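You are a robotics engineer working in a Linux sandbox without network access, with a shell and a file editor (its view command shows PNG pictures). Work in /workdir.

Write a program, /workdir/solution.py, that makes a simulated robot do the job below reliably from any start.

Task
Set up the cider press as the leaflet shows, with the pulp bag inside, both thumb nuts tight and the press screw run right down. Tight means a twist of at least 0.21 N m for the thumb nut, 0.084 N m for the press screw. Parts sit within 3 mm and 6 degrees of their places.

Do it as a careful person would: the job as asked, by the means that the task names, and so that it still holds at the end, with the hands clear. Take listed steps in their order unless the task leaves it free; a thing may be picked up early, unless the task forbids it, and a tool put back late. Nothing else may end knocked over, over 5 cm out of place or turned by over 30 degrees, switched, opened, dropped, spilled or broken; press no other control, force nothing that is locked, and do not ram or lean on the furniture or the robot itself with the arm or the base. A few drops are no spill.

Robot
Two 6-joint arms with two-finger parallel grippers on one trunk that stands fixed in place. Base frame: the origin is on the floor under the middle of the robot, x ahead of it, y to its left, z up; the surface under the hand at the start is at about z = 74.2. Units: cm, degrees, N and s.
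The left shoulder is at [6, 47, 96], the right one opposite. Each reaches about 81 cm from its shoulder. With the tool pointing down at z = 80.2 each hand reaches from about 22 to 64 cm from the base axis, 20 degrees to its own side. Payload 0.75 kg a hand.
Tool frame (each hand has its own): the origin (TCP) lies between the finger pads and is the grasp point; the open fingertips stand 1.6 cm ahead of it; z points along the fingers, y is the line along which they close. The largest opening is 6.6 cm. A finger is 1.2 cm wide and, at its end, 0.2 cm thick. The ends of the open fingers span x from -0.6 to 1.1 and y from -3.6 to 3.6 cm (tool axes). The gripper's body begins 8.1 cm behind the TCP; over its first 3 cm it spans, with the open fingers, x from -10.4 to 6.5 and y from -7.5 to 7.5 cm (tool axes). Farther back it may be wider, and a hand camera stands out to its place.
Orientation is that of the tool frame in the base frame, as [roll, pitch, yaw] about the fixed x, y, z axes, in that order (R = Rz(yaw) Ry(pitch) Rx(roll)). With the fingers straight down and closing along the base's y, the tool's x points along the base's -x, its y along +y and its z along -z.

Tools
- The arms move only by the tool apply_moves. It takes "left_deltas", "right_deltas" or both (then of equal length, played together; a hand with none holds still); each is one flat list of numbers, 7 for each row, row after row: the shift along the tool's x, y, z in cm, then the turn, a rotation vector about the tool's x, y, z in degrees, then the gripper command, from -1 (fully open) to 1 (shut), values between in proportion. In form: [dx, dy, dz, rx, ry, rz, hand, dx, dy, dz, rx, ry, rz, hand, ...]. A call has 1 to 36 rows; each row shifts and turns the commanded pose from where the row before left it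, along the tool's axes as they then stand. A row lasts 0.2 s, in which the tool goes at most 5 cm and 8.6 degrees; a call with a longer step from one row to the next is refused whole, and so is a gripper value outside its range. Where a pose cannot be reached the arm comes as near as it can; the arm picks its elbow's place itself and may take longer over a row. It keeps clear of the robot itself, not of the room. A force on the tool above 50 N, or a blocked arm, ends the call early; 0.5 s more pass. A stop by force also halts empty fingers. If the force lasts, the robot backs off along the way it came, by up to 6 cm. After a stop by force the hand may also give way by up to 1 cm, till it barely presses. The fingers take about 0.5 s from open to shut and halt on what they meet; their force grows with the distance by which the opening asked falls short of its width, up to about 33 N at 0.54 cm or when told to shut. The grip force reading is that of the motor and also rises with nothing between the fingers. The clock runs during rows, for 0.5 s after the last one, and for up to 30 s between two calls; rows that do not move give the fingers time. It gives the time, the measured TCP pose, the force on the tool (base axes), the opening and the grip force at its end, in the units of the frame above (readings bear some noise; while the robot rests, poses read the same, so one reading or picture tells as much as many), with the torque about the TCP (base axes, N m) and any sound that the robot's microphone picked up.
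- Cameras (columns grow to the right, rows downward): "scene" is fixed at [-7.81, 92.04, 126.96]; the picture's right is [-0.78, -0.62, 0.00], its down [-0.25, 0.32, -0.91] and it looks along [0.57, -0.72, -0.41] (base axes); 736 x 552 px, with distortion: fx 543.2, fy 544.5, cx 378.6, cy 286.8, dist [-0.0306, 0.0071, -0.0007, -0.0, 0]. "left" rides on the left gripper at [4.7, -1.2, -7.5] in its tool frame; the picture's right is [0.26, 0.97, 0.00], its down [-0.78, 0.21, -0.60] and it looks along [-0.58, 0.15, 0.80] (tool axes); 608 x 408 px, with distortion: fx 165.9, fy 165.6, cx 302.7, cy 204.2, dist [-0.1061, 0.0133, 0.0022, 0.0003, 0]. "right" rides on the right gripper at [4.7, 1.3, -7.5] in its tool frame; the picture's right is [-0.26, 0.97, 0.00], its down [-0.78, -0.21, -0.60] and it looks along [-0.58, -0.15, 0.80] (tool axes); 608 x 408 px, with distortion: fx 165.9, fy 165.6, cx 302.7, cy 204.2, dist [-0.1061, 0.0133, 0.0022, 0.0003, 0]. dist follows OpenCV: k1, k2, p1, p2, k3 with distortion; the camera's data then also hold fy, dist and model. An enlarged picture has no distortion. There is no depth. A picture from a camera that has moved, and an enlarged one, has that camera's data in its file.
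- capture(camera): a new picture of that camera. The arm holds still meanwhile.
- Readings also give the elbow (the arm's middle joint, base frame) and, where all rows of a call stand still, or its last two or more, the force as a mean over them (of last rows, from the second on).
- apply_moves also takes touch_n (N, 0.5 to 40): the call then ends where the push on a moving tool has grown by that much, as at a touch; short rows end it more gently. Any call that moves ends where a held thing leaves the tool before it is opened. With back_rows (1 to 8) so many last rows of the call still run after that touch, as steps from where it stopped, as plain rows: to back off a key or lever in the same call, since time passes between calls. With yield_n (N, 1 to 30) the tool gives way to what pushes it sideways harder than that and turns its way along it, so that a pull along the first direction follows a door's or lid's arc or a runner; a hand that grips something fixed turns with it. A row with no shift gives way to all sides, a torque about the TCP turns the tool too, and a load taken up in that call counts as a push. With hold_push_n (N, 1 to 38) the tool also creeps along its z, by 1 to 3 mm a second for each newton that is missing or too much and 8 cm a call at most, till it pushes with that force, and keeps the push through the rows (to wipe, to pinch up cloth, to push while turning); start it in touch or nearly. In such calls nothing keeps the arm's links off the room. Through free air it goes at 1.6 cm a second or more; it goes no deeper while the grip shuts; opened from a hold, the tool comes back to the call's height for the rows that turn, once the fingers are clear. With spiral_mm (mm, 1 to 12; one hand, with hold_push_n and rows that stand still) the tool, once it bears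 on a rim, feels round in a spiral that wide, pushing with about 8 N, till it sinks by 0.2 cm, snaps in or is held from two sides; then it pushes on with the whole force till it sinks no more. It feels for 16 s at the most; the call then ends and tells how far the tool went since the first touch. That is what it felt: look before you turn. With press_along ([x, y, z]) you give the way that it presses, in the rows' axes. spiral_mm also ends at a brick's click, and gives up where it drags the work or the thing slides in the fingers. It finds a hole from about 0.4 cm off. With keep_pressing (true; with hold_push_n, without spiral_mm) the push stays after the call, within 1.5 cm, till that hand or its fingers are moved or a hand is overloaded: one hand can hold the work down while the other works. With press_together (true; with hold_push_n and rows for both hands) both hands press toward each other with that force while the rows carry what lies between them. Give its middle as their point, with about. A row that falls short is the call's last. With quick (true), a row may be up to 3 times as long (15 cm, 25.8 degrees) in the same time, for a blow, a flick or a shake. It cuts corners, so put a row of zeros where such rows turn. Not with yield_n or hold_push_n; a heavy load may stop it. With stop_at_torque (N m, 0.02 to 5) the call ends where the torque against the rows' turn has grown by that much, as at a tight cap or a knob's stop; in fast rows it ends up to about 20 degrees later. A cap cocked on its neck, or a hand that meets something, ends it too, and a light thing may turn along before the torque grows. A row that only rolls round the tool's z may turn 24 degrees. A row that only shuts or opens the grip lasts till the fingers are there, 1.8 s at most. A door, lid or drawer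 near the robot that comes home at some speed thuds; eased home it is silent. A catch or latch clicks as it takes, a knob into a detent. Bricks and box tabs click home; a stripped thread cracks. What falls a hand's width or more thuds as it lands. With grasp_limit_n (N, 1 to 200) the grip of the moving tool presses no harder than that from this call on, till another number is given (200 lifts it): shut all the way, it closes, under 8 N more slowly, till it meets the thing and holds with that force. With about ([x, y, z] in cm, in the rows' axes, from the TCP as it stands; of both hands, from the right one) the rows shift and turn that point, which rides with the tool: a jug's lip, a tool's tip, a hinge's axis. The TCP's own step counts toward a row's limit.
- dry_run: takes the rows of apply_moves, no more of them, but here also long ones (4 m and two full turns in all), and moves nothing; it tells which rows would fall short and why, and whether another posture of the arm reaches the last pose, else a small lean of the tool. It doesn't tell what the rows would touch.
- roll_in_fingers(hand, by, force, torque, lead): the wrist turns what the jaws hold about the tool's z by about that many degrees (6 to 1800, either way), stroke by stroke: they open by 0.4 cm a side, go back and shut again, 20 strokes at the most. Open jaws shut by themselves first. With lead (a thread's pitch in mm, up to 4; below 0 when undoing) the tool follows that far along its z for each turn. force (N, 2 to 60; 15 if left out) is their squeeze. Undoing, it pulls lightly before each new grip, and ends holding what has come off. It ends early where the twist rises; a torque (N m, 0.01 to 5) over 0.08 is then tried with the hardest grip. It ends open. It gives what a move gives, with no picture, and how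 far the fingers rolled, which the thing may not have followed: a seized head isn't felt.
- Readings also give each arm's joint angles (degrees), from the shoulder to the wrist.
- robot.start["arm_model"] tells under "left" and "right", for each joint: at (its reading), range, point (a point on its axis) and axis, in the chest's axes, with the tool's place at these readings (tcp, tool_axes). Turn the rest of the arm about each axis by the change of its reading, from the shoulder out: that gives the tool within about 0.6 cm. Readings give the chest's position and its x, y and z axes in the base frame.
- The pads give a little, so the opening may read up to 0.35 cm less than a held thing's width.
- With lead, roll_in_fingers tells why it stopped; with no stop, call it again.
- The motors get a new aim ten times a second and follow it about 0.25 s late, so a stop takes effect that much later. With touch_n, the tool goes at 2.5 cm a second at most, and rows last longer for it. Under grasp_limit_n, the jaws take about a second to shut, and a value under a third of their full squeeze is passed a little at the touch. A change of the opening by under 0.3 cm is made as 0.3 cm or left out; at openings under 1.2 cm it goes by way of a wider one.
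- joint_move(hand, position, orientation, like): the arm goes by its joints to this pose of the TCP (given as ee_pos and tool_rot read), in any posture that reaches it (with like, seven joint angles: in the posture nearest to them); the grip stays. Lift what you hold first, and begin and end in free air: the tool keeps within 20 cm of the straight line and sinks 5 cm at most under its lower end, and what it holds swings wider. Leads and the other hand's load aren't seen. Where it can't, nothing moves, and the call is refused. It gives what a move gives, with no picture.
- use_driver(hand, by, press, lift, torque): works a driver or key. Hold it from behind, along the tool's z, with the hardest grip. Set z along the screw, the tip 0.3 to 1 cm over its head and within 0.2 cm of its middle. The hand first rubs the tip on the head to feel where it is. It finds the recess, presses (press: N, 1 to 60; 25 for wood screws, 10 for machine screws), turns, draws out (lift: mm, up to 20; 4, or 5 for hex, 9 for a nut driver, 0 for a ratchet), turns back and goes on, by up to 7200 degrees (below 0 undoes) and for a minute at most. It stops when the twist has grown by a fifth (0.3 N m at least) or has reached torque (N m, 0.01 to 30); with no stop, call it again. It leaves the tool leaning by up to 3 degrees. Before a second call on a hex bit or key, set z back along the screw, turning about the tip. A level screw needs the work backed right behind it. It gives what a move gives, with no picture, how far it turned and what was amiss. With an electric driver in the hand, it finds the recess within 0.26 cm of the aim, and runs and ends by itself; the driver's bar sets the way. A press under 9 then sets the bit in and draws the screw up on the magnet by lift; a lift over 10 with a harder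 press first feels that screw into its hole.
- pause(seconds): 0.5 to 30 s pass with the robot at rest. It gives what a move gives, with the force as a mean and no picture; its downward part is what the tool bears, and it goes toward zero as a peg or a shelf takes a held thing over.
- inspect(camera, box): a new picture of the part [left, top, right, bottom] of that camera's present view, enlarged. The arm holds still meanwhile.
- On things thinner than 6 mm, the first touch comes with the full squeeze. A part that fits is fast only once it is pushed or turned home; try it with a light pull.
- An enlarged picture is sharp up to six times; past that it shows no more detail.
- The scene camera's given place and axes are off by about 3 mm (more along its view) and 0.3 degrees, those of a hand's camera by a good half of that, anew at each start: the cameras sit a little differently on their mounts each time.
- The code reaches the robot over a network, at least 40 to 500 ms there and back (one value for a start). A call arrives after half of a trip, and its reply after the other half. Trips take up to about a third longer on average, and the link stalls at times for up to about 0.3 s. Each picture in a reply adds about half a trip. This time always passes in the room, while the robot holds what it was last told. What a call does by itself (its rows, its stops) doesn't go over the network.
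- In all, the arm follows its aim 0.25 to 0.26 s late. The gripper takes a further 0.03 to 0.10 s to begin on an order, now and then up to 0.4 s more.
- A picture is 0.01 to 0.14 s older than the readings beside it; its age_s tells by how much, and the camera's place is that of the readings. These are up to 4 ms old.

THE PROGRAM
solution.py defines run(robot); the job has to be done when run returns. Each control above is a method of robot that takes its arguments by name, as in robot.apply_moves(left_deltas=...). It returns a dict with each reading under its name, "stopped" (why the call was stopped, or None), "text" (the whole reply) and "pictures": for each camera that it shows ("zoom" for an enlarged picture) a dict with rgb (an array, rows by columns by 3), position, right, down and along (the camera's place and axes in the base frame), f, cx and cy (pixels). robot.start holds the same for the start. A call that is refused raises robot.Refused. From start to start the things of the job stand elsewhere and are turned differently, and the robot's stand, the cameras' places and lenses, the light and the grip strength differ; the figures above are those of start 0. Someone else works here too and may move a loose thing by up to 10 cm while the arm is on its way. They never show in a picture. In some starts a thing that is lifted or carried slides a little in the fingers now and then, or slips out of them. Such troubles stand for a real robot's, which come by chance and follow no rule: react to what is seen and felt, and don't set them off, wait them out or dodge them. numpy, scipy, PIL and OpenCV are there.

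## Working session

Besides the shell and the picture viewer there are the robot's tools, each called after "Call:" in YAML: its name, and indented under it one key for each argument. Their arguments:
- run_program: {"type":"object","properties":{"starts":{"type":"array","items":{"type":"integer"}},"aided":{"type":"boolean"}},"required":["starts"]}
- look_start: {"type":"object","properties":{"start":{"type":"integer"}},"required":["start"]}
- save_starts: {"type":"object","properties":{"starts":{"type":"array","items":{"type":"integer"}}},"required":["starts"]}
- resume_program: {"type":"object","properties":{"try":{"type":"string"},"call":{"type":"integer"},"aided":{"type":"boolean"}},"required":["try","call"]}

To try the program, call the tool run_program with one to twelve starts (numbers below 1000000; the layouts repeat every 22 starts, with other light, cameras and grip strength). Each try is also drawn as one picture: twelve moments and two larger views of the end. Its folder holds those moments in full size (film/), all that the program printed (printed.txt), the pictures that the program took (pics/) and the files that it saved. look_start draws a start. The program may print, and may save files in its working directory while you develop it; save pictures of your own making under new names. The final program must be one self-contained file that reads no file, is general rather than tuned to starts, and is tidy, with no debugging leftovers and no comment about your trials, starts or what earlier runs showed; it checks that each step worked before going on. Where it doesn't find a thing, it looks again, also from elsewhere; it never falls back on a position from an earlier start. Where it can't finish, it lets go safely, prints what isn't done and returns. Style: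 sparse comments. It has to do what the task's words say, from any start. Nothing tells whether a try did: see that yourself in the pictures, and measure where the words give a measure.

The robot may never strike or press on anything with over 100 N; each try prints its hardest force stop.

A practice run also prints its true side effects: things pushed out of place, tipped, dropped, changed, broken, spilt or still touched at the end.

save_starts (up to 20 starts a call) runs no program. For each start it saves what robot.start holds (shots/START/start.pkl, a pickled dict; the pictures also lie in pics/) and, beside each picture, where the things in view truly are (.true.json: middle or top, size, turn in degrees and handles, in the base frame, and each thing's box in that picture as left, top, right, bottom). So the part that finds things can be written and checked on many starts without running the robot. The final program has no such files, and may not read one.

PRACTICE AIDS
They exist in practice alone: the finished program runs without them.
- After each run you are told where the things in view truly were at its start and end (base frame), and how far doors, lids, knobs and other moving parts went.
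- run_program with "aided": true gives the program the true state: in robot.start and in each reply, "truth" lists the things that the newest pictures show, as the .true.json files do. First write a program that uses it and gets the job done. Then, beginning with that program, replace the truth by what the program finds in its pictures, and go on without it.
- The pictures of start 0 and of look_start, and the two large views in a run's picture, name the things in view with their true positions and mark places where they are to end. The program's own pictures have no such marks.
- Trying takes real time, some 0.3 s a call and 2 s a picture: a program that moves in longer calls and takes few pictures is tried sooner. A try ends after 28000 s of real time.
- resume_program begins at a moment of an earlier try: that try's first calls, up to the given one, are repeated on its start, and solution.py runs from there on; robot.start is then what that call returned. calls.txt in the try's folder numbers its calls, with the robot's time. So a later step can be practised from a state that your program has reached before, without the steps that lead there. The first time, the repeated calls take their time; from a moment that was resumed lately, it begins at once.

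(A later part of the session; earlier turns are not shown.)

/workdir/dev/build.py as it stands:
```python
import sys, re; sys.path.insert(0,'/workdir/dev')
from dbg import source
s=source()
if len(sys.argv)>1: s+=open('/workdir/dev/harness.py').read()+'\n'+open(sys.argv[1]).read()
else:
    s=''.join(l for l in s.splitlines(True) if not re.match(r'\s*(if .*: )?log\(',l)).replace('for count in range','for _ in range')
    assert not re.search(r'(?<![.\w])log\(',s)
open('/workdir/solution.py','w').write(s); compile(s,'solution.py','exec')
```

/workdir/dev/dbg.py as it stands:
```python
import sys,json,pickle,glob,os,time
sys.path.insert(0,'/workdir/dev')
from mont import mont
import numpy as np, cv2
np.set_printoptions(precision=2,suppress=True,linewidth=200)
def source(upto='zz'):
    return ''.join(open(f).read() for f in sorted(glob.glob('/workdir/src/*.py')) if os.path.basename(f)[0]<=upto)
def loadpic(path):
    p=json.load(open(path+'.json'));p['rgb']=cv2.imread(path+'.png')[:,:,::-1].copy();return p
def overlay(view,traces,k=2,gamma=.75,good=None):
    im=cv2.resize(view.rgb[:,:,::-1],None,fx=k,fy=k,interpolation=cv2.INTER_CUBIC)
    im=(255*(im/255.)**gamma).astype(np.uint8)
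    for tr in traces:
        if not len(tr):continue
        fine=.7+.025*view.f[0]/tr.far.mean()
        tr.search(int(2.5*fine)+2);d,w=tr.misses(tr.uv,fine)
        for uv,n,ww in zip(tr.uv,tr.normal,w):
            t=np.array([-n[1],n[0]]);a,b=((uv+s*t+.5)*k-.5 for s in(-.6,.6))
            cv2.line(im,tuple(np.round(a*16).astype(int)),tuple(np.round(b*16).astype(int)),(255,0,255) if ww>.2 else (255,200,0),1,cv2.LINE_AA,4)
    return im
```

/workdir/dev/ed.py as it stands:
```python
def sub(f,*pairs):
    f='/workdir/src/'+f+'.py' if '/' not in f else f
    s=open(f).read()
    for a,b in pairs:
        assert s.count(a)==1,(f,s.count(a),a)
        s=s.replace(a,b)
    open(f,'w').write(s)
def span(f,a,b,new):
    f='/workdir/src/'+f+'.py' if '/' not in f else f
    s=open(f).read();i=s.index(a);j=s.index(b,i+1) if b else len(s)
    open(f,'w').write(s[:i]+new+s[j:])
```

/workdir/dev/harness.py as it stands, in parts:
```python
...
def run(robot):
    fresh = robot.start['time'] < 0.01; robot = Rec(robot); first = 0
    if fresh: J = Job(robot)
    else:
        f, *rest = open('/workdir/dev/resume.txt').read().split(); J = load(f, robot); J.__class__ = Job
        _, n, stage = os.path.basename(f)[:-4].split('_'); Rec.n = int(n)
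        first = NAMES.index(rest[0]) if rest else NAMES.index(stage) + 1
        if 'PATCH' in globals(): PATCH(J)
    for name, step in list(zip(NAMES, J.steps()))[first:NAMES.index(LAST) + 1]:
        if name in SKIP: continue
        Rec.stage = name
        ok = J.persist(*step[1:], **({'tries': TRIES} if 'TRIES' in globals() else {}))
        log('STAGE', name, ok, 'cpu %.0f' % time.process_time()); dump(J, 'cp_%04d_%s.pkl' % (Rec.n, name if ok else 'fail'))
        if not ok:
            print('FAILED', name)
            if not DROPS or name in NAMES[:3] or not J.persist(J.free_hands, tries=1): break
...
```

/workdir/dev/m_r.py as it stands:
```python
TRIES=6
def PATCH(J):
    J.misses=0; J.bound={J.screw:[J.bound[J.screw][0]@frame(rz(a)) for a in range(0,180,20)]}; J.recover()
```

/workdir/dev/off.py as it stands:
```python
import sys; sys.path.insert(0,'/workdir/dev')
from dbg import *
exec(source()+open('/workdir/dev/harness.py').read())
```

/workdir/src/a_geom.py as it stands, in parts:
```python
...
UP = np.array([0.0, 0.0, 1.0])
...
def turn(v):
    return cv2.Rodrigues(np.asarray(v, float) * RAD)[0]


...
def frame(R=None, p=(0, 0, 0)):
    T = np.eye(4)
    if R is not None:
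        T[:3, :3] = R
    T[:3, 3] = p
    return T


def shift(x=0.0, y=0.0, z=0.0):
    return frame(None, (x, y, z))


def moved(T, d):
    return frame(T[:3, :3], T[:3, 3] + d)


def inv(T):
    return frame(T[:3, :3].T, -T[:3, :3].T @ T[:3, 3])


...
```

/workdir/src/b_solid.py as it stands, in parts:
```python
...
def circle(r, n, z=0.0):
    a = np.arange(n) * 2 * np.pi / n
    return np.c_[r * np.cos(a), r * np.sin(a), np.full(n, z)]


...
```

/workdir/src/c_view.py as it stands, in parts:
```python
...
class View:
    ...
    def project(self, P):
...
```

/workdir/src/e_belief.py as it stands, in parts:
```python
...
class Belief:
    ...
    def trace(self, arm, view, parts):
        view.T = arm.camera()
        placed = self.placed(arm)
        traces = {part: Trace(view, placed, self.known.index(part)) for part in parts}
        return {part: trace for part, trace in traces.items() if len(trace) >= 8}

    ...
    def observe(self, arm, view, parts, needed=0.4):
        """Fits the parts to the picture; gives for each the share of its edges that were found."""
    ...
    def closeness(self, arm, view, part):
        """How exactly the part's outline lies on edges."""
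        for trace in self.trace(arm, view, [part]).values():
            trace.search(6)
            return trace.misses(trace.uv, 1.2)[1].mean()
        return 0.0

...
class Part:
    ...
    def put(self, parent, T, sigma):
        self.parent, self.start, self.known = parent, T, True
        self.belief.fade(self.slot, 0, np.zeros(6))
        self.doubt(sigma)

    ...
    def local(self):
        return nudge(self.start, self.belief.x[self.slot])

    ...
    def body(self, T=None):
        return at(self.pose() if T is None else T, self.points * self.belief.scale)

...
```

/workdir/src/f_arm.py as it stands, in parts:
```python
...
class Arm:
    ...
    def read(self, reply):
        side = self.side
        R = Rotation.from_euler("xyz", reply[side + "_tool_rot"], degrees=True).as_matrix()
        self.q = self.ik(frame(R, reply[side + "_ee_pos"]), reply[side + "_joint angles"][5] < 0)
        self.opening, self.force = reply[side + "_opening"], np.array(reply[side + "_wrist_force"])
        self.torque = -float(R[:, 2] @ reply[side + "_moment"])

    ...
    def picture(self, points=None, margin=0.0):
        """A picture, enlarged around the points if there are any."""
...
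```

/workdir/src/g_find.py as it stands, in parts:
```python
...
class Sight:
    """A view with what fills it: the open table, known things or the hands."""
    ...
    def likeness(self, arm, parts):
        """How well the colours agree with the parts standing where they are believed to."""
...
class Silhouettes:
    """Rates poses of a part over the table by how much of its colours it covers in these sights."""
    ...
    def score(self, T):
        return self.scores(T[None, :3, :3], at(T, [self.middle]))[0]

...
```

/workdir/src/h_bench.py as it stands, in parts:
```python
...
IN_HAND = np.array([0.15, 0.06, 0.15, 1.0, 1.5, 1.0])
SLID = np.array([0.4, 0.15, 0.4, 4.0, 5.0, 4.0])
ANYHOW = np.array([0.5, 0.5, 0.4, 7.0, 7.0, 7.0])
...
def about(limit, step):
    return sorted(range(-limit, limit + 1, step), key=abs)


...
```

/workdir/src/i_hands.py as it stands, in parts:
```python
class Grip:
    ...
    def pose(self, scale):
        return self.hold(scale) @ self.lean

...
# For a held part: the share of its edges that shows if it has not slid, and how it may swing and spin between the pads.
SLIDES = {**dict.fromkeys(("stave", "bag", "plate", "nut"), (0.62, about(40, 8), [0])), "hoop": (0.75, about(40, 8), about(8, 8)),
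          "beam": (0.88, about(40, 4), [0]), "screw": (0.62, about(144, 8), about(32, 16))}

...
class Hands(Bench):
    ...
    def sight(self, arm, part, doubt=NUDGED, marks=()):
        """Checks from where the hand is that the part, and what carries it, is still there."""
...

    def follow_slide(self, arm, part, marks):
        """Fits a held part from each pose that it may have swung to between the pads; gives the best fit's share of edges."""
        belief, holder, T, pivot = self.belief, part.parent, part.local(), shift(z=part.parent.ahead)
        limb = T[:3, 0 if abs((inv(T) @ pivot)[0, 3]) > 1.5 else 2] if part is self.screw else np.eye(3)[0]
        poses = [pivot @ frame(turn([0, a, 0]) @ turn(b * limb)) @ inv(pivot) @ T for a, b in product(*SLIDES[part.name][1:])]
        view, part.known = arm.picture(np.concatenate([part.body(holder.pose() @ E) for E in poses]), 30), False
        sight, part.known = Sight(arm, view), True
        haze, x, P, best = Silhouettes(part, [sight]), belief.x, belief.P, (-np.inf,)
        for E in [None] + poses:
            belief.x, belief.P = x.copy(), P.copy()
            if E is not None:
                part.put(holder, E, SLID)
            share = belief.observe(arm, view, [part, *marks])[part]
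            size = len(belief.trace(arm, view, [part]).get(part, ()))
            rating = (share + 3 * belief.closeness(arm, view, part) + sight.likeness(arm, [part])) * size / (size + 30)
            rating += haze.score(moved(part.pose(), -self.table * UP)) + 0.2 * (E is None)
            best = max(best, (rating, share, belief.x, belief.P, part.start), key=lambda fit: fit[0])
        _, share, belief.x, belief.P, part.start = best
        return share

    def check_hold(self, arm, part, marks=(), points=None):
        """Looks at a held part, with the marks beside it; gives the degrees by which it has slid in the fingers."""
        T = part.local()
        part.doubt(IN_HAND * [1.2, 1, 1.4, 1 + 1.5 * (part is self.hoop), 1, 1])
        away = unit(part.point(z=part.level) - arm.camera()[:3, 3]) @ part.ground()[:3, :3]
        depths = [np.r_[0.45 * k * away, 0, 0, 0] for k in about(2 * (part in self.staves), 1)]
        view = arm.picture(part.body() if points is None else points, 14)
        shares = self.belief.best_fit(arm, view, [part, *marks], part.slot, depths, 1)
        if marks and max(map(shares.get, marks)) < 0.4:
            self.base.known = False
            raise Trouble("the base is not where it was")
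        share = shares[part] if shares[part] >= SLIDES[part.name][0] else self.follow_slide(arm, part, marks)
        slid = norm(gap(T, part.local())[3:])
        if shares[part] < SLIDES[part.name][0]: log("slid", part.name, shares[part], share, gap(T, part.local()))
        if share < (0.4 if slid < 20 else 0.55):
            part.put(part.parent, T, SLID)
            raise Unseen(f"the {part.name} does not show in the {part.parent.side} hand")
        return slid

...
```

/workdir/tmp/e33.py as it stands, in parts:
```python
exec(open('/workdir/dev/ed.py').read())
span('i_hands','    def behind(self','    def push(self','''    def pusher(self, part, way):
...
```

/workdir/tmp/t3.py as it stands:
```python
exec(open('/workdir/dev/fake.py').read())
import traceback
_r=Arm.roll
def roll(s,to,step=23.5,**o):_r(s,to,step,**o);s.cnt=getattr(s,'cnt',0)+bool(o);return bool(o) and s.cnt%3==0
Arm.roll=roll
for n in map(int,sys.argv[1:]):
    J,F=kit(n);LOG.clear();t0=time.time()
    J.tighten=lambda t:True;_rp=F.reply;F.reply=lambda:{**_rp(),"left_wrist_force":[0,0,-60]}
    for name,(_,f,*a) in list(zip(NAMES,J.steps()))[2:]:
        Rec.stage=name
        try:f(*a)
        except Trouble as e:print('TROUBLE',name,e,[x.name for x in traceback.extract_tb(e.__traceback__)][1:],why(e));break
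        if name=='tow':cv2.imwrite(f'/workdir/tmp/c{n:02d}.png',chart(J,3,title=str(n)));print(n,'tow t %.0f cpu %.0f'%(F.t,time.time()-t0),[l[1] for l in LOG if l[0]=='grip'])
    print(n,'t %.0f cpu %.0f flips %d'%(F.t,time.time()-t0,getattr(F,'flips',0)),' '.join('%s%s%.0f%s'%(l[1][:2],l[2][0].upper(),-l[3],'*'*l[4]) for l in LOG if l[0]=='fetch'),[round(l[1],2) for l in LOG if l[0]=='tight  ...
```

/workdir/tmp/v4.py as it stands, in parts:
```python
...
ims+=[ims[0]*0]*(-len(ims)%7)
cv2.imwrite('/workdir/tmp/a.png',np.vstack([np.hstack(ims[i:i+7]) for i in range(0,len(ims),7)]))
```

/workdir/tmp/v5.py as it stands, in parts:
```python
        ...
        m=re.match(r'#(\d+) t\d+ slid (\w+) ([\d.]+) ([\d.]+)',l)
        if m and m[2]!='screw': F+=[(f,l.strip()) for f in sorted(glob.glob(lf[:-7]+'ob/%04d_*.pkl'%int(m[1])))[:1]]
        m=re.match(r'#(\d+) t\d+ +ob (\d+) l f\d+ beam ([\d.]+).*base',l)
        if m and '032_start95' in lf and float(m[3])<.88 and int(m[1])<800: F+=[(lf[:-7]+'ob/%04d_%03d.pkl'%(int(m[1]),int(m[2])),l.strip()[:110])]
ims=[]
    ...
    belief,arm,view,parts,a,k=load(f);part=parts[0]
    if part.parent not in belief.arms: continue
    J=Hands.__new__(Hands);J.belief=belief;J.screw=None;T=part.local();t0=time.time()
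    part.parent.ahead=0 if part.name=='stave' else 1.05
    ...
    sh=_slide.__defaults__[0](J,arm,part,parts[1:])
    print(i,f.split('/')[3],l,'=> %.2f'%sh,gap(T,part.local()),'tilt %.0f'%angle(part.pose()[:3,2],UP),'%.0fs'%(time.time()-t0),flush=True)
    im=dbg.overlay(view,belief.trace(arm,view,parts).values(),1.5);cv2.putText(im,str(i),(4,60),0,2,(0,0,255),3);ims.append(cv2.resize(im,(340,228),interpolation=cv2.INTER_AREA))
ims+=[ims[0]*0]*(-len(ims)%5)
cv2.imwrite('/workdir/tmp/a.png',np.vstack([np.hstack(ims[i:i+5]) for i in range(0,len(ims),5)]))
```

View /workdir/tmp/a.png

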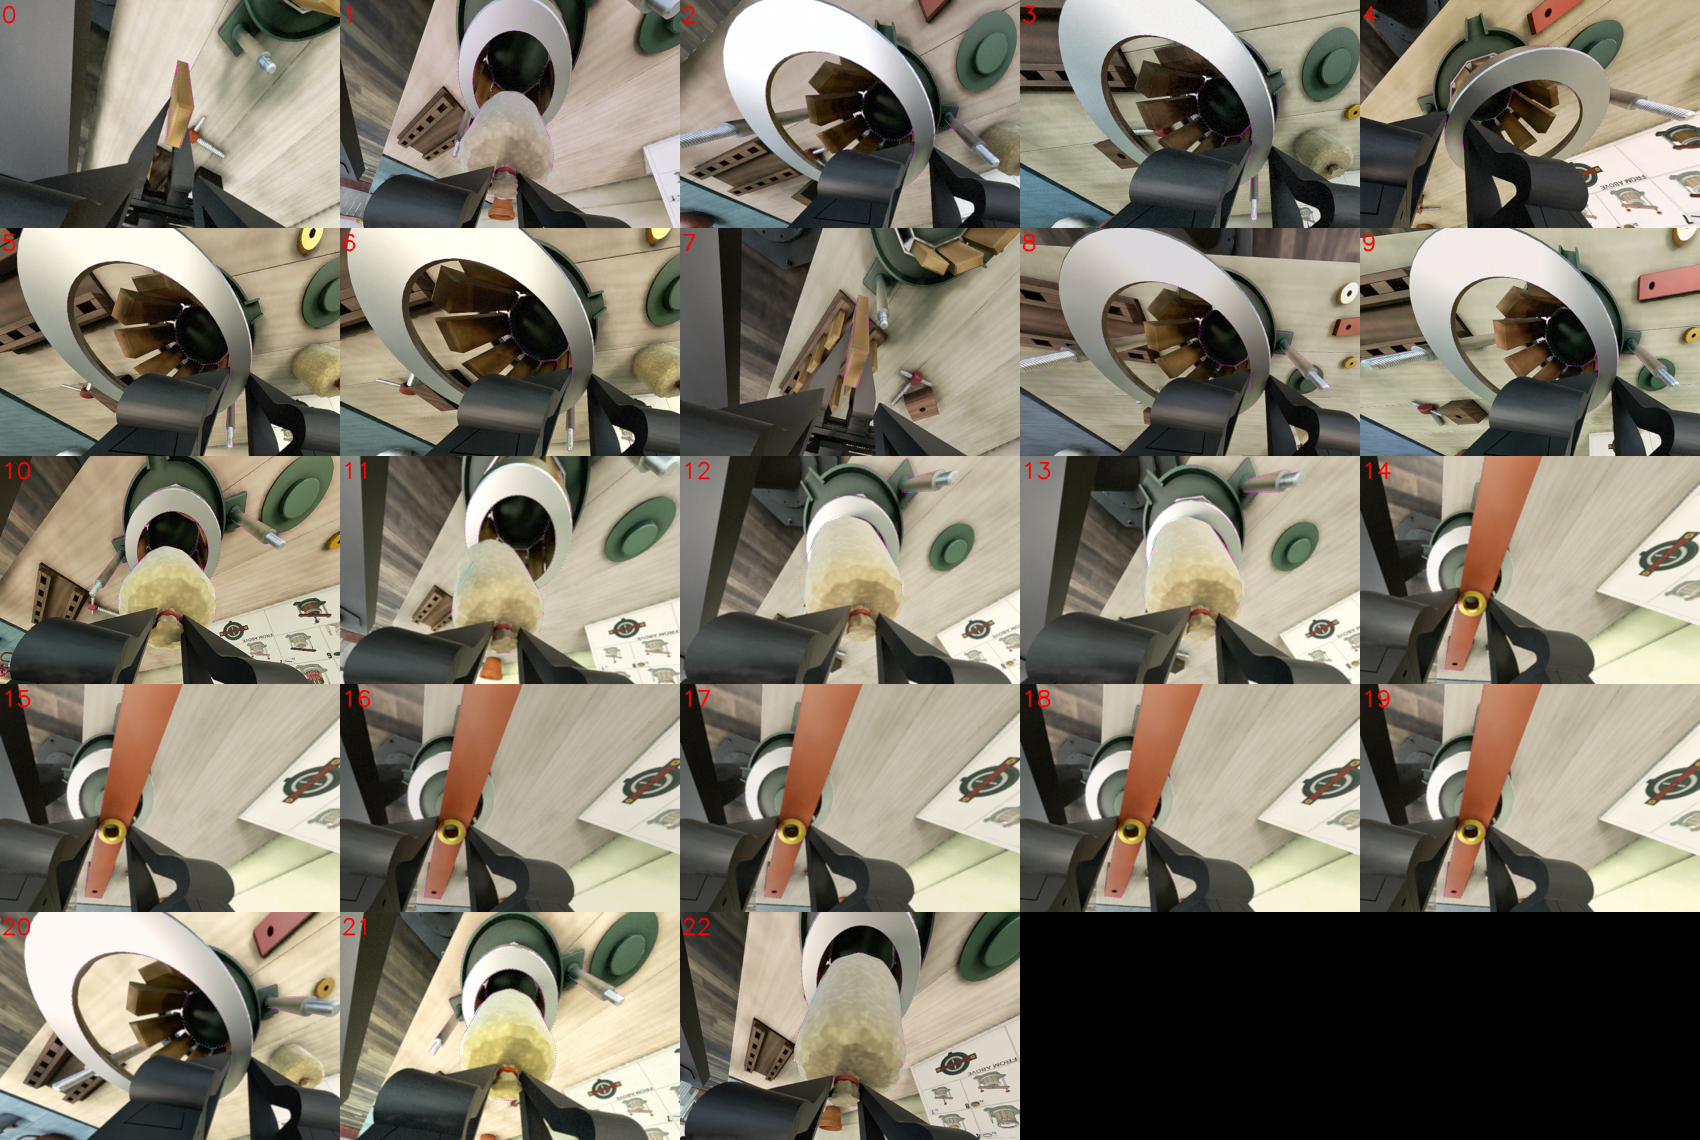

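```bash
cd /workdir && python3 - <<'EOF'
exec(open('dev/ed.py').read())
span('i_hands','    def follow_slide(','    def check_hold(','''    def follow_slide(self, arm, part, marks):
        """Fits a held part from each pose that it may have swung to between the pads; gives the best fit's share of edges."""
        def fit(E):
            belief.x, belief.P = x.copy(), P.copy()
            part.put(holder, E, SLID)
            share = belief.observe(arm, view, [part, *marks])[part]
            size = len(belief.trace(arm, view, [part]).get(part, ()))
            rating = (share + 3 * belief.closeness(arm, view, part) + sight.likeness(arm, [part])) * size / (size + 30)
            return rating + haze.score(moved(part.pose(), -self.table * UP)), share, belief.x, belief.P, E, part.local()

        belief, holder, T, pivot = self.belief, part.parent, part.local(), shift(z=part.parent.ahead)
        limb = T[:3, 0 if abs((inv(T) @ pivot)[0, 3]) > 1.5 else 2] if part is self.screw else np.eye(3)[0]
        poses = [pivot @ frame(turn([0, a, 0]) @ turn(b * limb)) @ inv(pivot) @ T for a, b in product(*SLIDES[part.name][1:])]
        view, part.known = arm.picture(np.concatenate([part.body(holder.pose() @ E) for E in poses]), 30), False
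        sight, part.known = Sight(arm, view), True
        haze, x, P, fits = Silhouettes(part, [sight]), belief.x, belief.P, []
        for _ in range(3):
            fits = sorted([*fits, *map(fit, poses)], key=lambda found: -found[0])
            poses = [found[-1] for found in fits[:3]]
        _, share, belief.x, belief.P, part.start, _ = fits[0]
        return share

''')
sub('i_hands',('if share < (0.4 if slid < 20 else 0.55):','if share < (0.55 if part is self.screw and slid > 20 else 0.4):'),
('''SLIDES = {**dict.fromkeys(("stave", "bag", "plate", "nut"), (0.62, about(40, 8), [0])), "hoop": (0.75, about(40, 8), about(8, 8)),
          "beam": (0.88, about(40, 4), [0]), "screw": (0.62, about(144, 8), about(32, 16))}''',
'''SLIDES = {"stave": (0.62, about(48, 6), [0]), "hoop": (0.75, about(40, 8), about(8, 8)), "bag": (0.62, about(40, 8), about(8, 8)),
          "plate": (0.62, about(40, 8), [0]), "beam": (0.88, about(40, 4), [0]), "nut": (0.62, about(40, 8), [0]),
          "screw": (0.62, about(144, 8), about(32, 16))}'''))
sub('h_bench',('SLID = np.array([0.4, 0.15, 0.4, 4.0, 5.0, 4.0])','SLID = np.array([0.45, 0.15, 0.45, 3.5, 4.5, 3.5])'))
s=open('tmp/v5.py').read()
s=s.replace("if m and m[2]!='screw'","if m and (m[2]=='screw')==int(sys.argv[1])").replace("if m and '032_start95'","if m and sys.argv[1]=='0' and '032_start95'").replace("J.screw=None","J.screw=part if part.name=='screw' else None").replace("tmp/a.png'","tmp/a%s.png'%sys.argv[1]")
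s=s.replace("cv2.putText(im,str(i)","[cv2.circle(im,tuple(int(1.5*v) for v in uv),2,(0,255,0),-1) for uv in np.clip(view.project(part.body()),-999,999)];cv2.putText(im,str(i)").replace("(340,228)","(260,175)").replace("%5","%7").replace("i+5","i+7").replace("len(ims),5","len(ims),7")
s=s.replace("f.split('/')[3],l,","f.split('/')[3][9:],re.sub(r'(\\.\\d\\d)\\d+',r'\\1',l)[10:85],")
open('tmp/v5.py','w').write(s)
EOF
export OMP_NUM_THREADS=1 OPENBLAS_NUM_THREADS=1; (timeout 570 python3 tmp/v5.py 1 > tmp/o1.txt 2>&1 &); python3 tmp/v5.py 0 2>&1 | tr -s ' ' | cut -c1-220
```

```text
0 12 slid stave 0.58 0.93 [-0.64 0.04 1.26 -0.18 4.02 0.22] => 0.95 [-0.83 0.06 1.52 -0.29 3.04 0.16] tilt 4 3s
1 39 slid bag 0.40 0.85 [ -3.44 0.02 1.32 0.37 -18.17 1.34] => 0.90 [ -3.44 0.02 1.3 -1.28 -18.19 -2.59] tilt 18 14s
2 34 slid hoop 0.60 0.89 [ 0.13 -0.16 -0.54 4.83 0.9 -0.76] => 0.98 [ 0.12 -0.12 -0.39 3.01 0.1 2.01] tilt 2 11s
3 35 slid hoop 0.64 0.97 [ 0.23 -0.03 0.05 -0.57 2.07 -0.17] => 0.79 [ 0.32 -0. -0.07 -0.38 5.08 2.37] tilt 5 11s
4 58 slid hoop 0.68 0.81 [ 0.29 -0.06 0.19 3.18 4.56 0.96] => 0.83 [0.2 0.03 0.03 0.79 2.22 3.94] tilt 2 12s
5 60 slid hoop 0.58 0.90 [ 0.45 -0.14 -0.53 4.45 0.41 2.04] => 0.90 [ 0.45 -0.13 -0.55 4.43 0.48 2.93] tilt 3 11s
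6 60 slid hoop 0.74 0.90 [-0.04 0. 0.05 0.24 -1.47 -0.16] => 0.91 [-0.03 -0.04 -0.13 1.78 -1.12 1.74] tilt 2 11s
7 105 slid stave 0.48 0.86 [-0.81 0.03 0.9 -0.57 1.91 -0.14] => 0.91 [-0.97 0.04 1.05 -0.62 1.43 -0.18] tilt 2 3s
8 105 slid hoop 0.63 0.86 [ 0.35 -0.18 -0.6 5.45 0.57 3.37] => 0.87 [ 0.36 -0.18 -0.6 5.46 0.65 3.24] tilt 4 12s
9 88 slid hoop 0.67 0.95 [ 0.18 -0.11 -0.42 3.84 0.05 2.61] => 0.96 [ 0.18 -0.11 -0.43 3.81 0.14 -0.77] tilt 3 11s
10 93 slid bag 0.39 0.89 [ -2.38 -0.27 0.34 1.2 -11.63 -0.26] => 0.93 [ -2.4 -0.29 0.41 1.45 -12.07 0.46] tilt 12 13s
11 95 slid bag 0.36 0.52 [ -3.66 -1.4 1.39 2.71 -20.54 -6.23] => 0.75 [ -3. -2.44 0.99 12.9 -15.47 -1.68] tilt 19 14s
12 95 slid bag 0.53 0.61 [ 0.64 -0.93 -0.18 7.58 3.27 6.99] => 0.84 [ 0.71 -1.07 -0.36 8.88 5.51 2.13] tilt 10 15s
13 95 slid bag 0.44 0.50 [ 0.6 -0.92 0.3 5.2 1.61 1.42] => 0.85 [ 0.54 -0.93 -0.33 7.87 4.17 1.12] tilt 9 15s
14 95 ob 465 l f178 beam 0.80 [ 0.02 0.1 0.14 0.61 -0.63 -0.06] TE[-0.08 - => 0.97 [-0.04 -0.01 -0.05 0.27 -3.27 0. ] tilt 3 6s
15 95 ob 466 l f178 beam 0.71 [-0. 0.03 0.02 0.34 0.19 0.04] TE[-0.07 - => 0.97 [-0.13 -0.02 0.1 0.96 -3.61 -0.09] tilt 4 5s
16 95 ob 467 l f178 beam 0.79 [-0.01 0.01 0.01 -0.11 0.4 -0.27] TE[-0.04 - => 0.95 [-0.17 -0.01 0.14 0.44 -4.13 0.09] tilt 4 5s
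17 95 ob 468 l f178 beam 0.68 [ 0.01 0. 0. 0.07 -0.43 0.1 ] TE[ 0.01 - => 0.97 [-0.18 0. 0.15 0. -4. -0.2 ] tilt 4 6s
18 95 ob 469 l f178 beam 0.78 [ 0.01 0.01 -0. 0.4 -0.39 0.09] TE[-0.03 - => 0.99 [-0.16 -0.02 0.14 0.38 -3.5 -0.21] tilt 3 5s
19 95 ob 470 l f178 beam 0.76 [-0.01 -0. -0.01 0.06 0.64 0.04] TE[-0.01 - => 0.97 [-0.17 -0.02 0.14 1.01 -3.94 -0.08] tilt 4 6s
20 96 slid hoop 0.73 0.89 [ 0.13 -0.21 -0.54 4.75 -0.23 -0.31] => 0.89 [ 0.13 -0.2 -0.56 4.56 -0.62 7.2 ] tilt 4 12s
21 97 slid bag 0.58 0.76 [-0.86 -0.21 0.35 0.99 -4.65 -0.45] => 0.80 [-0.86 -0.21 0.25 1.43 -4. 1.22] tilt 4 14s
22 98 slid bag 0.60 0.63 [-0.24 -0.03 0.09 1.51 -1.66 2.3 ] => 0.65 [-0.24 -0.05 0.08 0.87 -1.67 1.05] tilt 2 14s
```

View /workdir/tmp/a0.png

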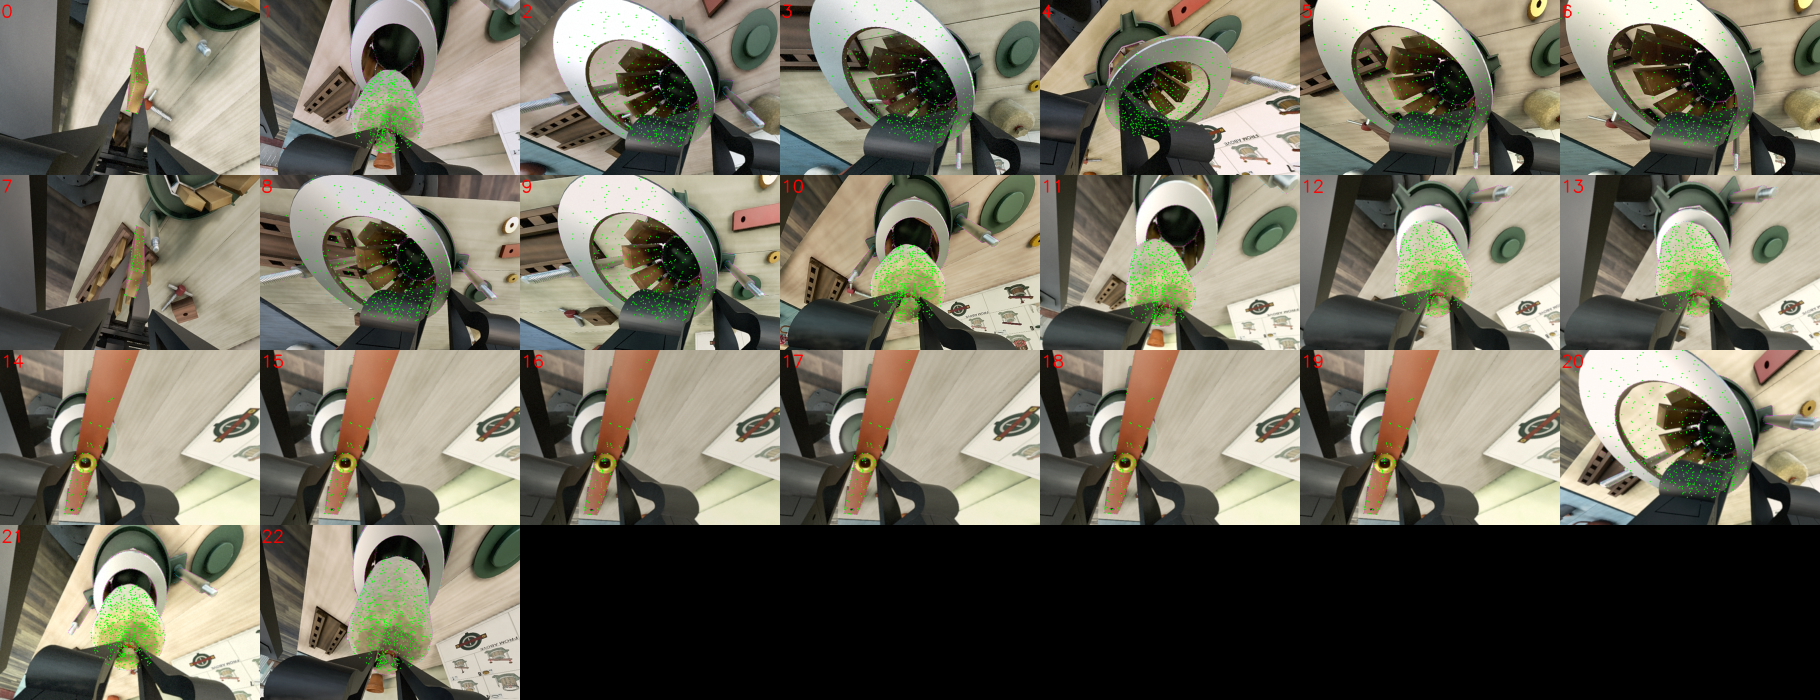

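```bash
cd /workdir && python3 - <<'EOF'
exec(open('dev/ed.py').read())
sub('i_hands',('"hoop": (0.75, about(40, 8), about(8, 8))','"hoop": (0.75, about(32, 4), about(5, 5))'),
('''        def fit(E):
''','''        def fit(E, doubt=SLID):
'''),('part.put(holder, E, SLID)\n            share','part.put(holder, E, doubt)\n            share'),
('''        haze, x, P, fits = Silhouettes(part, [sight]), belief.x, belief.P, []
''','''        haze, x, P = Silhouettes(part, [sight]), belief.x, belief.P
        fits = [fit(T, SLID / 2)]
'''))
EOF
export OMP_NUM_THREADS=1 OPENBLAS_NUM_THREADS=1; sed -i "s/    if part.parent not in belief.arms: continue/    if part.parent not in belief.arms or part.name not in sys.argv[2:] and sys.argv[2:]: continue/" tmp/v5.py; python3 tmp/v5.py 0 hoop 2>&1 | tr -s ' ' | cut -c1-220; sleep 100; cat tmp/o1.txt | tr -s ' '
```

```text
2 34 slid hoop 0.60 0.89 [ 0.13 -0.16 -0.54 4.83 0.9 -0.76] => 0.99 [ 0.12 -0.11 -0.4 3. 0.08 2.08] tilt 2 16s
3 35 slid hoop 0.64 0.97 [ 0.23 -0.03 0.05 -0.57 2.07 -0.17] => 0.93 [ 0.24 -0.02 0.04 -0.55 2.09 0.1 ] tilt 3 14s
4 58 slid hoop 0.68 0.81 [ 0.29 -0.06 0.19 3.18 4.56 0.96] => 0.83 [0.2 0.03 0.03 0.79 2.22 3.94] tilt 2 15s
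5 60 slid hoop 0.58 0.90 [ 0.45 -0.14 -0.53 4.45 0.41 2.04] => 0.90 [ 0.45 -0.14 -0.54 4.43 0.39 3.27] tilt 3 14s
6 60 slid hoop 0.74 0.90 [-0.04 0. 0.05 0.24 -1.47 -0.16] => 0.91 [-0.03 -0.04 -0.13 1.78 -1.12 1.74] tilt 2 13s
8 105 slid hoop 0.63 0.86 [ 0.35 -0.18 -0.6 5.45 0.57 3.37] => 0.99 [ 0.35 -0.14 -0.44 3.72 0.16 2.55] tilt 3 15s
9 88 slid hoop 0.67 0.95 [ 0.18 -0.11 -0.42 3.84 0.05 2.61] => 0.96 [ 0.18 -0.11 -0.43 3.79 0.01 3.04] tilt 3 14s
20 96 slid hoop 0.73 0.89 [ 0.13 -0.21 -0.54 4.75 -0.23 -0.31] => 0.92 [ 0.13 -0.21 -0.54 4.66 -0.31 1.04] tilt 4 16s
0 13 slid screw 0.58 0.62 [ 0.08 -0.06 -0.08 1.61 -0.11 -7.03] => 0.89 [ -0.02 0. 0.04 -0.84 -1.31 -24.47] tilt 1 22s
1 38 slid screw 0.44 0.67 [ 0.06 -0.01 0.15 3.48 10.24 -6.94] => 0.87 [ 0.05 -0.02 0.13 5.3 14.03 -8.17] tilt 25 22s
2 39 slid screw 0.46 0.79 [ 1.61 0.06 1.5 -1.8 16.14 1.09] => 0.92 [ 1.41 0.08 1.6 -5.71 15.92 5.15] tilt 105 19s
3 41 slid screw 0.60 0.81 [-0.19 0.12 0.29 -0.21 13.5 -0.81] => 0.87 [-0.18 0.08 0.26 2.09 14. 1.06] tilt 86 23s
4 34 slid screw 0.42 0.82 [ -0.2 0.06 2.31 5.14 -15.62 1.29] => 0.86 [ -0.14 0.02 2.32 7.63 -15.49 1.84] tilt 87 18s
5 60 slid screw 0.26 0.79 [ -0.38 0.03 2.46 -4. -22.9 0.12] => 0.93 [ -0.35 0.05 2.45 -7.04 -22.8 -0.68] tilt 38 18s
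6 63 slid screw 0.59 0.89 [-0.08 0.05 0.13 0.69 11.86 0.13] => 0.92 [-0.08 0.05 0.13 0.63 11.77 0.12] tilt 84 22s
7 63 slid screw 0.49 0.90 [ -0.73 -0.06 -0.95 -1.55 -11.89 -0.36] => 0.92 [ -0.81 -0.05 -0.87 -0.17 -23.26 0.82] tilt 88 22s
8 105 slid screw 0.47 0.65 [ 0.6 1.13 0.15 -5.13 -4.27 -2.44] => 0.83 [13.17 0.42 4.21 -2.61 92.04 0.49] tilt 177 17s
9 105 slid screw 0.37 0.51 [ 3.03 -0.07 2.88 -0.25 25.18 -0.63] => 0.83 [ 12.61 -0.95 3.93 10.91 92.96 -22.59] tilt 177 18s
10 105 slid screw 0.39 0.67 [ -1.97 0.58 -0.26 -0.96 -16.73 -2.5 ] => 0.85 [ 6.17 -0.77 2.19 3.36 51.52 2.58] tilt 173 16s
11 105 slid screw 0.46 0.65 [ -3.03 0.54 -5.69 -1.86 -31.02 -0.16] => 1.00 [ -1.25 0.31 -12.46 -8.05 -86.85 0.81] tilt 16 15s
12 105 slid screw 0.33 0.62 [ -1.31 0.75 -4.39 -2.96 -23.26 -3.59] => 0.65 [ 3.6 -1.29 -7.06 34.42 -60.59 23.03] tilt 31 15s
13 105 slid screw 0.37 0.52 [ 1.58 -0.87 5.7 2.78 24.06 3.24] => 0.81 [ 10.09 -0.77 -7.45 -2. -72.72 10.16] tilt 19 13s
14 105 slid screw 0.44 0.68 [ -1.75 0.47 -5.19 -1.48 -32.46 -1.52] => 0.77 [ 1.97 0.62 -6.44 5.95 -50.52 -0.2 ] tilt 40 15s
15 105 slid screw 0.36 0.85 [ -0.47 -0.09 2.66 -5.76 -19.83 -1.24] => 0.93 [ -0.43 -0.02 2.66 -8.74 -19.72 -1.55] tilt 91 16s
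16 90 slid screw 0.29 0.61 [ 2.36 0.14 1.93 0.94 41.65 -5.26] => 0.98 [ 2.75 -0.18 1.99 18.63 57.28 -25.62] tilt 58 17s
17 90 3 slid screw 0.50 0.57 [ 0.32 0.32 -0.43 -3.95 22.12 -1.04] => 0.90 [ 0.36 -0.44 0.01 10.64 17.46 -25.41] tilt 59 18s
18 90 9 slid screw 0.42 0.73 [ -1.69 -0.15 -1.04 2.17 -18.89 5.63] => 0.74 [ 0.2 -0.04 0.32 10.05 11.46 -24.41] tilt 84 20s
19 90 7 slid screw 0.57 0.85 [-0.08 -0.08 -0.49 0.5 -5.96 1.83] => 0.80 [ 1.05 0.12 1.19 -0.91 18.23 -3.29] tilt 83 23s
20 90 1 slid screw 0.50 0.84 [ 0.57 0.16 1.07 -2.85 13.79 -1.49] => 0.83 [ 0.49 0.19 1.23 -3.4 11.35 -2.01] tilt 86 23s
21 90 4 slid screw 0.23 0.84 [ 0.71 0.07 3.15 8.45 33.96 -2.1 ] => 0.91 [ 0.57 0.03 3.11 8.73 33.76 -1.77] tilt 86 18s
22 96 8 slid screw 0.57 0.71 [ 0.11 0.12 -0.17 5.61 4.16 3.79] => 0.89 [ 0.11 0.09 -0.14 9.02 -0.32 6.08] tilt 89 21s
23 96 0 slid screw 0.35 0.44 [ 1.47 -0.02 -4.86 -5.9 -32.67 -1.66] => 0.78 [ 11.45 -0. 9.04 6.2 110.76 -6.08] tilt 162 17s
```

```bash
cd /workdir && export OMP_NUM_THREADS=1 OPENBLAS_NUM_THREADS=1; python3 tmp/t3.py 68 96 105 2>&1 | cut -c1-260; tail -n +25 tmp/o1.txt | tr -s ' '; ls runs/032_start95/cp_*plate* runs/032_start96/cp_*nut1* runs/032_start105/cp_*nut1* runs/032_start90/cp_*nut1*; echo 'TRIES=6' > dev/m_r.py; echo "/workdir/runs/032_start95/cp_0746_plate.pkl beam" > dev/resume.txt; python3 dev/build.py dev/m_r.py
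```

```text
68 tow t 181 cpu 10 ['nut', 'nut', 'bag', 'nut']
s9 hover best -0.3; start [ 35.   2. 103.] arm 8.2/8.2 room 32 [-55.  27.  59.  -8.  82.  26.]; end [39. 27. 92.] stave 0.6/0.6 room 53 [-24.  10. 107. -18.  65.  93.]; mid [39. 27. 93.] stave 0.6/0.6 room 56 minroom 32
68 t 1410 cpu 39 flips 2 stR0 stR0 stR0 stR0 stR0 stR1 stR0 stR1 stR1 stR1 hoL1 baL0 plL0 beR3 nuL1 nuL3 scR4 [np.float64(-0.31)]
96 tow t 202 cpu 11 ['nut', 'nut', 'plate', 'bag', 'nut']
96 t 1470 cpu 47 flips 2 stR1 stR1 stR1 stR1 stR1 stR1 stR1 stR1 stR1 stR1 hoL1 baL0 plL0 beL2 nuL1 nuL1 scR7* scR2 []
105 tow t 104 cpu 5 ['nut', 'nut']
s1 hover best -0.4; start [ 35.   4. 105.] base 3.0/3.0 room 34 [-51.  22.  62. -11.  83.  27.]; end [44. 10. 92.] stave 0.6/0.6 room 11 [-38.  50.  38. -14. 103. 139.]; mid [44. 10. 92.] stave 0.6/0.6 room 11 minroom 11
s6 hover best -0.6; start [32. -9. 90.] rack 2.1/2.1 room 13 [-59.  51.  40. -15.  77.  44.]; end [44. 21. 92.] stave 0.6/0.6 room 44 [-36.  17.  96.   7.  56. -43.]; mid [44. 21. 92.] stave 0.6/0.6 room 44 minroom 11
s9 hover best -0.3; start [ 35.   4. 105.] base 3.0/3.0 room 34 [-51.  22.  62. -11.  83.  27.]; end [39. 14. 92.] stave 0.6/0.6 room 43 [-39.  17.  95. -14.  55.  35.]; mid [39. 14. 94.] stave 0.6/0.6 room 47 minroom 10
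105 t 1319 cpu 43 flips 4 stR0 stR0 stR1 stR0 stR0 stR0 stL1 stR2 stL0 stR1 hoL1 baL0 plL0 beL2 nuL1 nuL1 scR2 [np.float64(-0.37), np.float64(-0.59), np.float64(-0.34)]
24 96 5 slid screw 0.29 0.41 [ 2.21 0.31 -2.85 -1.33 -24.56 -1.32] => 0.87 [ 10.29 0.01 13.93 15.77 139.18 -11.66] tilt 159 16s
25 96 8 slid screw 0.26 0.44 [ 2.5 -1.31 -1.4 -4.43 -18.67 7.18] => 0.70 [ 7.3 -0.58 17.47 -1.37 154.55 3.88] tilt 173 16s
26 96 8 slid screw 0.35 0.46 [-0.31 -0.17 0.03 3.17 1.76 5.46] => 0.64 [ 6.85 1.52 16.8 -41.22 -150.79 30.07] tilt 151 16s
27 96 7 slid screw 0.58 0.83 [ 0.76 -0.66 -0.23 4.76 -2.8 6.9 ] => 0.80 [ 2.39 -0.03 -0.65 7.72 -7.49 20.72] tilt 50 15s
28 96 7 slid screw 0.43 0.47 [-0.27 -0.14 -0.44 -3.73 3.08 -1.1 ] => 0.81 [ -8.65 -0.06 9.66 -8.79 -91.26 -6.92] tilt 162 18s
29 96 2 slid screw 0.35 0.48 [-2.36 0.65 -6.14 1.1 43.05 2.83] => 0.83 [ -8.03 -0.1 9.96 -6.09 -93.25 -5.41] tilt 161 18s
30 96 6 slid screw 0.41 0.61 [-0.97 -0.43 -0.09 -1.21 0.25 -1.92] => 0.78 [ -6.61 -0.57 16.42 -5.75 -142.44 -6.72] tilt 177 16s
runs/032_start105/cp_0899_nut1.pkl
runs/032_start90/cp_0983_nut1.pkl
runs/032_start95/cp_0746_plate.pkl
runs/032_start96/cp_1076_nut1.pkl
```

View /workdir/tmp/a1.png

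```text
The path /workdir/tmp/a1.png does not exist. Please provide a valid path.
```

```bash
cd /workdir && python3 - <<'EOF'
exec(open('dev/ed.py').read())
sub('/workdir/dev/harness.py',("f, *rest = open('/workdir/dev/resume.txt').read().split();","f, *rest = next(l for l in open('/workdir/dev/resume.txt') if 'start%s/' % os.getcwd().split('start')[-1].split('_')[0] in l).split();"))
EOF
cat > dev/resume.txt <<'EOF'
/workdir/runs/032_start95/cp_0746_plate.pkl beam
/workdir/runs/032_start105/cp_0899_nut1.pkl screw
/workdir/runs/032_start90/cp_0983_nut1.pkl screw
/workdir/runs/032_start96/cp_1076_nut1.pkl screw
EOF
python3 dev/build.py dev/m_r.py; ls runs | tail -15 | tr '\n' ' '; sed -n '746p;747p' runs/032_start95/calls.txt | cut -c1-150; grep -a '^#746 ' runs/032_start95/replies.txt | cut -c1-150
```

```text
029_start91 030_start91 031_start60 032_start105 032_start88 032_start89 032_start90 032_start92 032_start93 032_start94 032_start95 032_start96 032_start97 032_start98 032_start99 746 1312.0 s inspect
747 1316.5 s apply_moves
#746 inspect real 1337 cpu 160 rss 299 {'camera': 'left', 'box': [203, 0, 443, 161]}
```

Call:
resume_program:
  try: "032_start95"
  call: 746
  aided: true

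```text
start 95: the program ran to its end; ended at 2068 s after 434 calls; force stops 0; side effects: none; picture: runs/033_start95/film.png
truly, at the start (base frame, cm): press base middle [46.3, -2.0, 82.9], turned -87.0 degrees; oak stave middle [30.8, -21.7, 80.4], turned -92.0 degrees; oak stave middle [30.6, -26.9, 80.4], turned -92.0 degrees; oak stave middle [30.4, -32.1, 80.4], turned -92.0 degrees; oak stave middle [30.3, -37.4, 80.4], turned -92.0 degrees; oak stave middle [30.1, -42.6, 80.4], turned -92.0 degrees; oak stave middle [38.3, -21.9, 80.4], turned -92.0 degrees; oak stave middle [38.1, -27.2, 80.4], turned -92.0 degrees; oak stave middle [37.9, -32.4, 80.4], turned -92.0 degrees; oak stave middle [37.7, -37.6, 80.4], turned -92.0 degrees; oak stave middle [37.6, -42.8, 80.4], turned -92.0 degrees; top hoop middle [52.3, 40.2, 74.7], turned 111.0 degrees; pulp bag middle [62.6, 18.9, 79.6], turned -88.0 degrees; pressing plate middle [49.2, 23.7, 75.2], turned -43.0 degrees; crossbeam middle [31.5, 18.5, 74.7], turned 92.0 degrees; thumb nut middle [30.0, -3.3, 74.5], turned -147.0 degrees
truly, at the end (base frame, cm): press base middle [31.5, 11.1, 82.9], turned -95.0 degrees; oak stave middle [27.9, 8.4, 81.9], turned -59.0 degrees; oak stave middle [28.4, 14.4, 81.9], turned 49.0 degrees; oak stave middle [34.3, 15.7, 81.9], turned -22.0 degrees; oak stave middle [37.4, 10.6, 81.9], turned -95.0 degrees; oak stave middle [33.4, 6.1, 81.9], turned -168.0 degrees; oak stave middle [30.3, 6.3, 81.9], turned -23.0 degrees; oak stave middle [27.1, 11.5, 81.9], turned -96.0 degrees; oak stave middle [31.1, 16.0, 81.9], turned 13.0 degrees; oak stave middle [36.7, 13.7, 81.9], turned -59.0 degrees; oak stave middle [36.1, 7.7, 81.9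], turned -131.0 degrees; top hoop middle [32.3, 10.9, 86.9], turned 56.0 degrees; pulp bag middle [32.0, 11.0, 82.0], turned -131.0 degrees; pressing plate middle [32.1, 11.1, 87.3], turned -78.0 degrees; crossbeam middle [32.3, 11.1, 90.0], turned 85.0 degrees; thumb nut middle [33.2, 21.7, 91.3], turned -20.0 degrees
the nut slipped from the left hand.
the nut slipped from the left hand.
```

Call:
resume_program:
  try: "032_start96"
  call: 1076
  aided: true

```text
start 96: the program ran to its end; ended at 2094 s after 172 calls; force stops 0; side effects: none; picture: runs/034_start96/film.png
truly, at the start (base frame, cm): press base middle [60.0, 6.8, 84.0], turned 91.0 degrees; oak stave middle [35.1, -13.8, 81.3], turned -81.0 degrees; oak stave middle [36.0, -19.5, 81.3], turned -81.0 degrees; oak stave middle [36.9, -25.2, 81.3], turned -81.0 degrees; oak stave middle [37.8, -30.8, 81.3], turned -81.0 degrees; oak stave middle [38.7, -36.5, 81.3], turned -81.0 degrees; oak stave middle [43.1, -12.6, 81.3], turned -81.0 degrees; oak stave middle [44.0, -18.2, 81.3], turned -81.0 degrees; oak stave middle [44.9, -23.9, 81.3], turned -81.0 degrees; oak stave middle [45.8, -29.5, 81.3], turned -81.0 degrees; oak stave middle [46.7, -35.2, 81.3], turned -81.0 degrees; top hoop middle [56.5, 47.1, 75.1], turned 155.0 degrees; pulp bag middle [59.3, 29.3, 80.4], turned -88.0 degrees; pressing plate middle [34.4, 20.5, 75.6], turned 131.0 degrees; crossbeam middle [34.5, 45.2, 75.1], turned -79.0 degrees; thumb nut middle [43.8, 9.4, 74.8], turned 12.0 degrees
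truly, at the end (base frame, cm): press base middle [44.7, 19.6, 84.0], turned 85.0 degrees; oak stave middle [39.0, 16.8, 82.9], turned -59.0 degrees; oak stave middle [39.6, 23.4, 82.9], turned 47.0 degrees; oak stave middle [46.1, 24.8, 82.9], turned -25.0 degrees; oak stave middle [49.4, 19.2, 82.9], turned -95.0 degrees; oak stave middle [45.1, 14.2, 82.9], turned -167.0 degrees; oak stave middle [41.6, 14.5, 82.9], turned 157.0 degrees; oak stave middle [38.3, 20.2, 82.9], turned 85.0 degrees; oak stave middle [42.6, 25.2, 82.9], turned 13.0 degrees; oak stave middle [48.7, 22.5, 82.9], turned -59.0 degrees; oak stave middle [48.0, 16.0, 82.9], turned -131.0 degrees; top hoop middle [43.8, 19.6, 88.4], turned 120.0 degrees; pulp bag middle [44.0, 19.6, 83.1], turned -104.0 degrees; pressing plate middle [43.8, 19.6, 88.9], turned 139.0 degrees; crossbeam middle [43.9, 19.8, 91.9], turned -95.0 degrees; thumb nut middle [42.7, 8.0, 93.3], turned -142.0 degrees
the right hand missed the screw.
the screw is not where it was.
```

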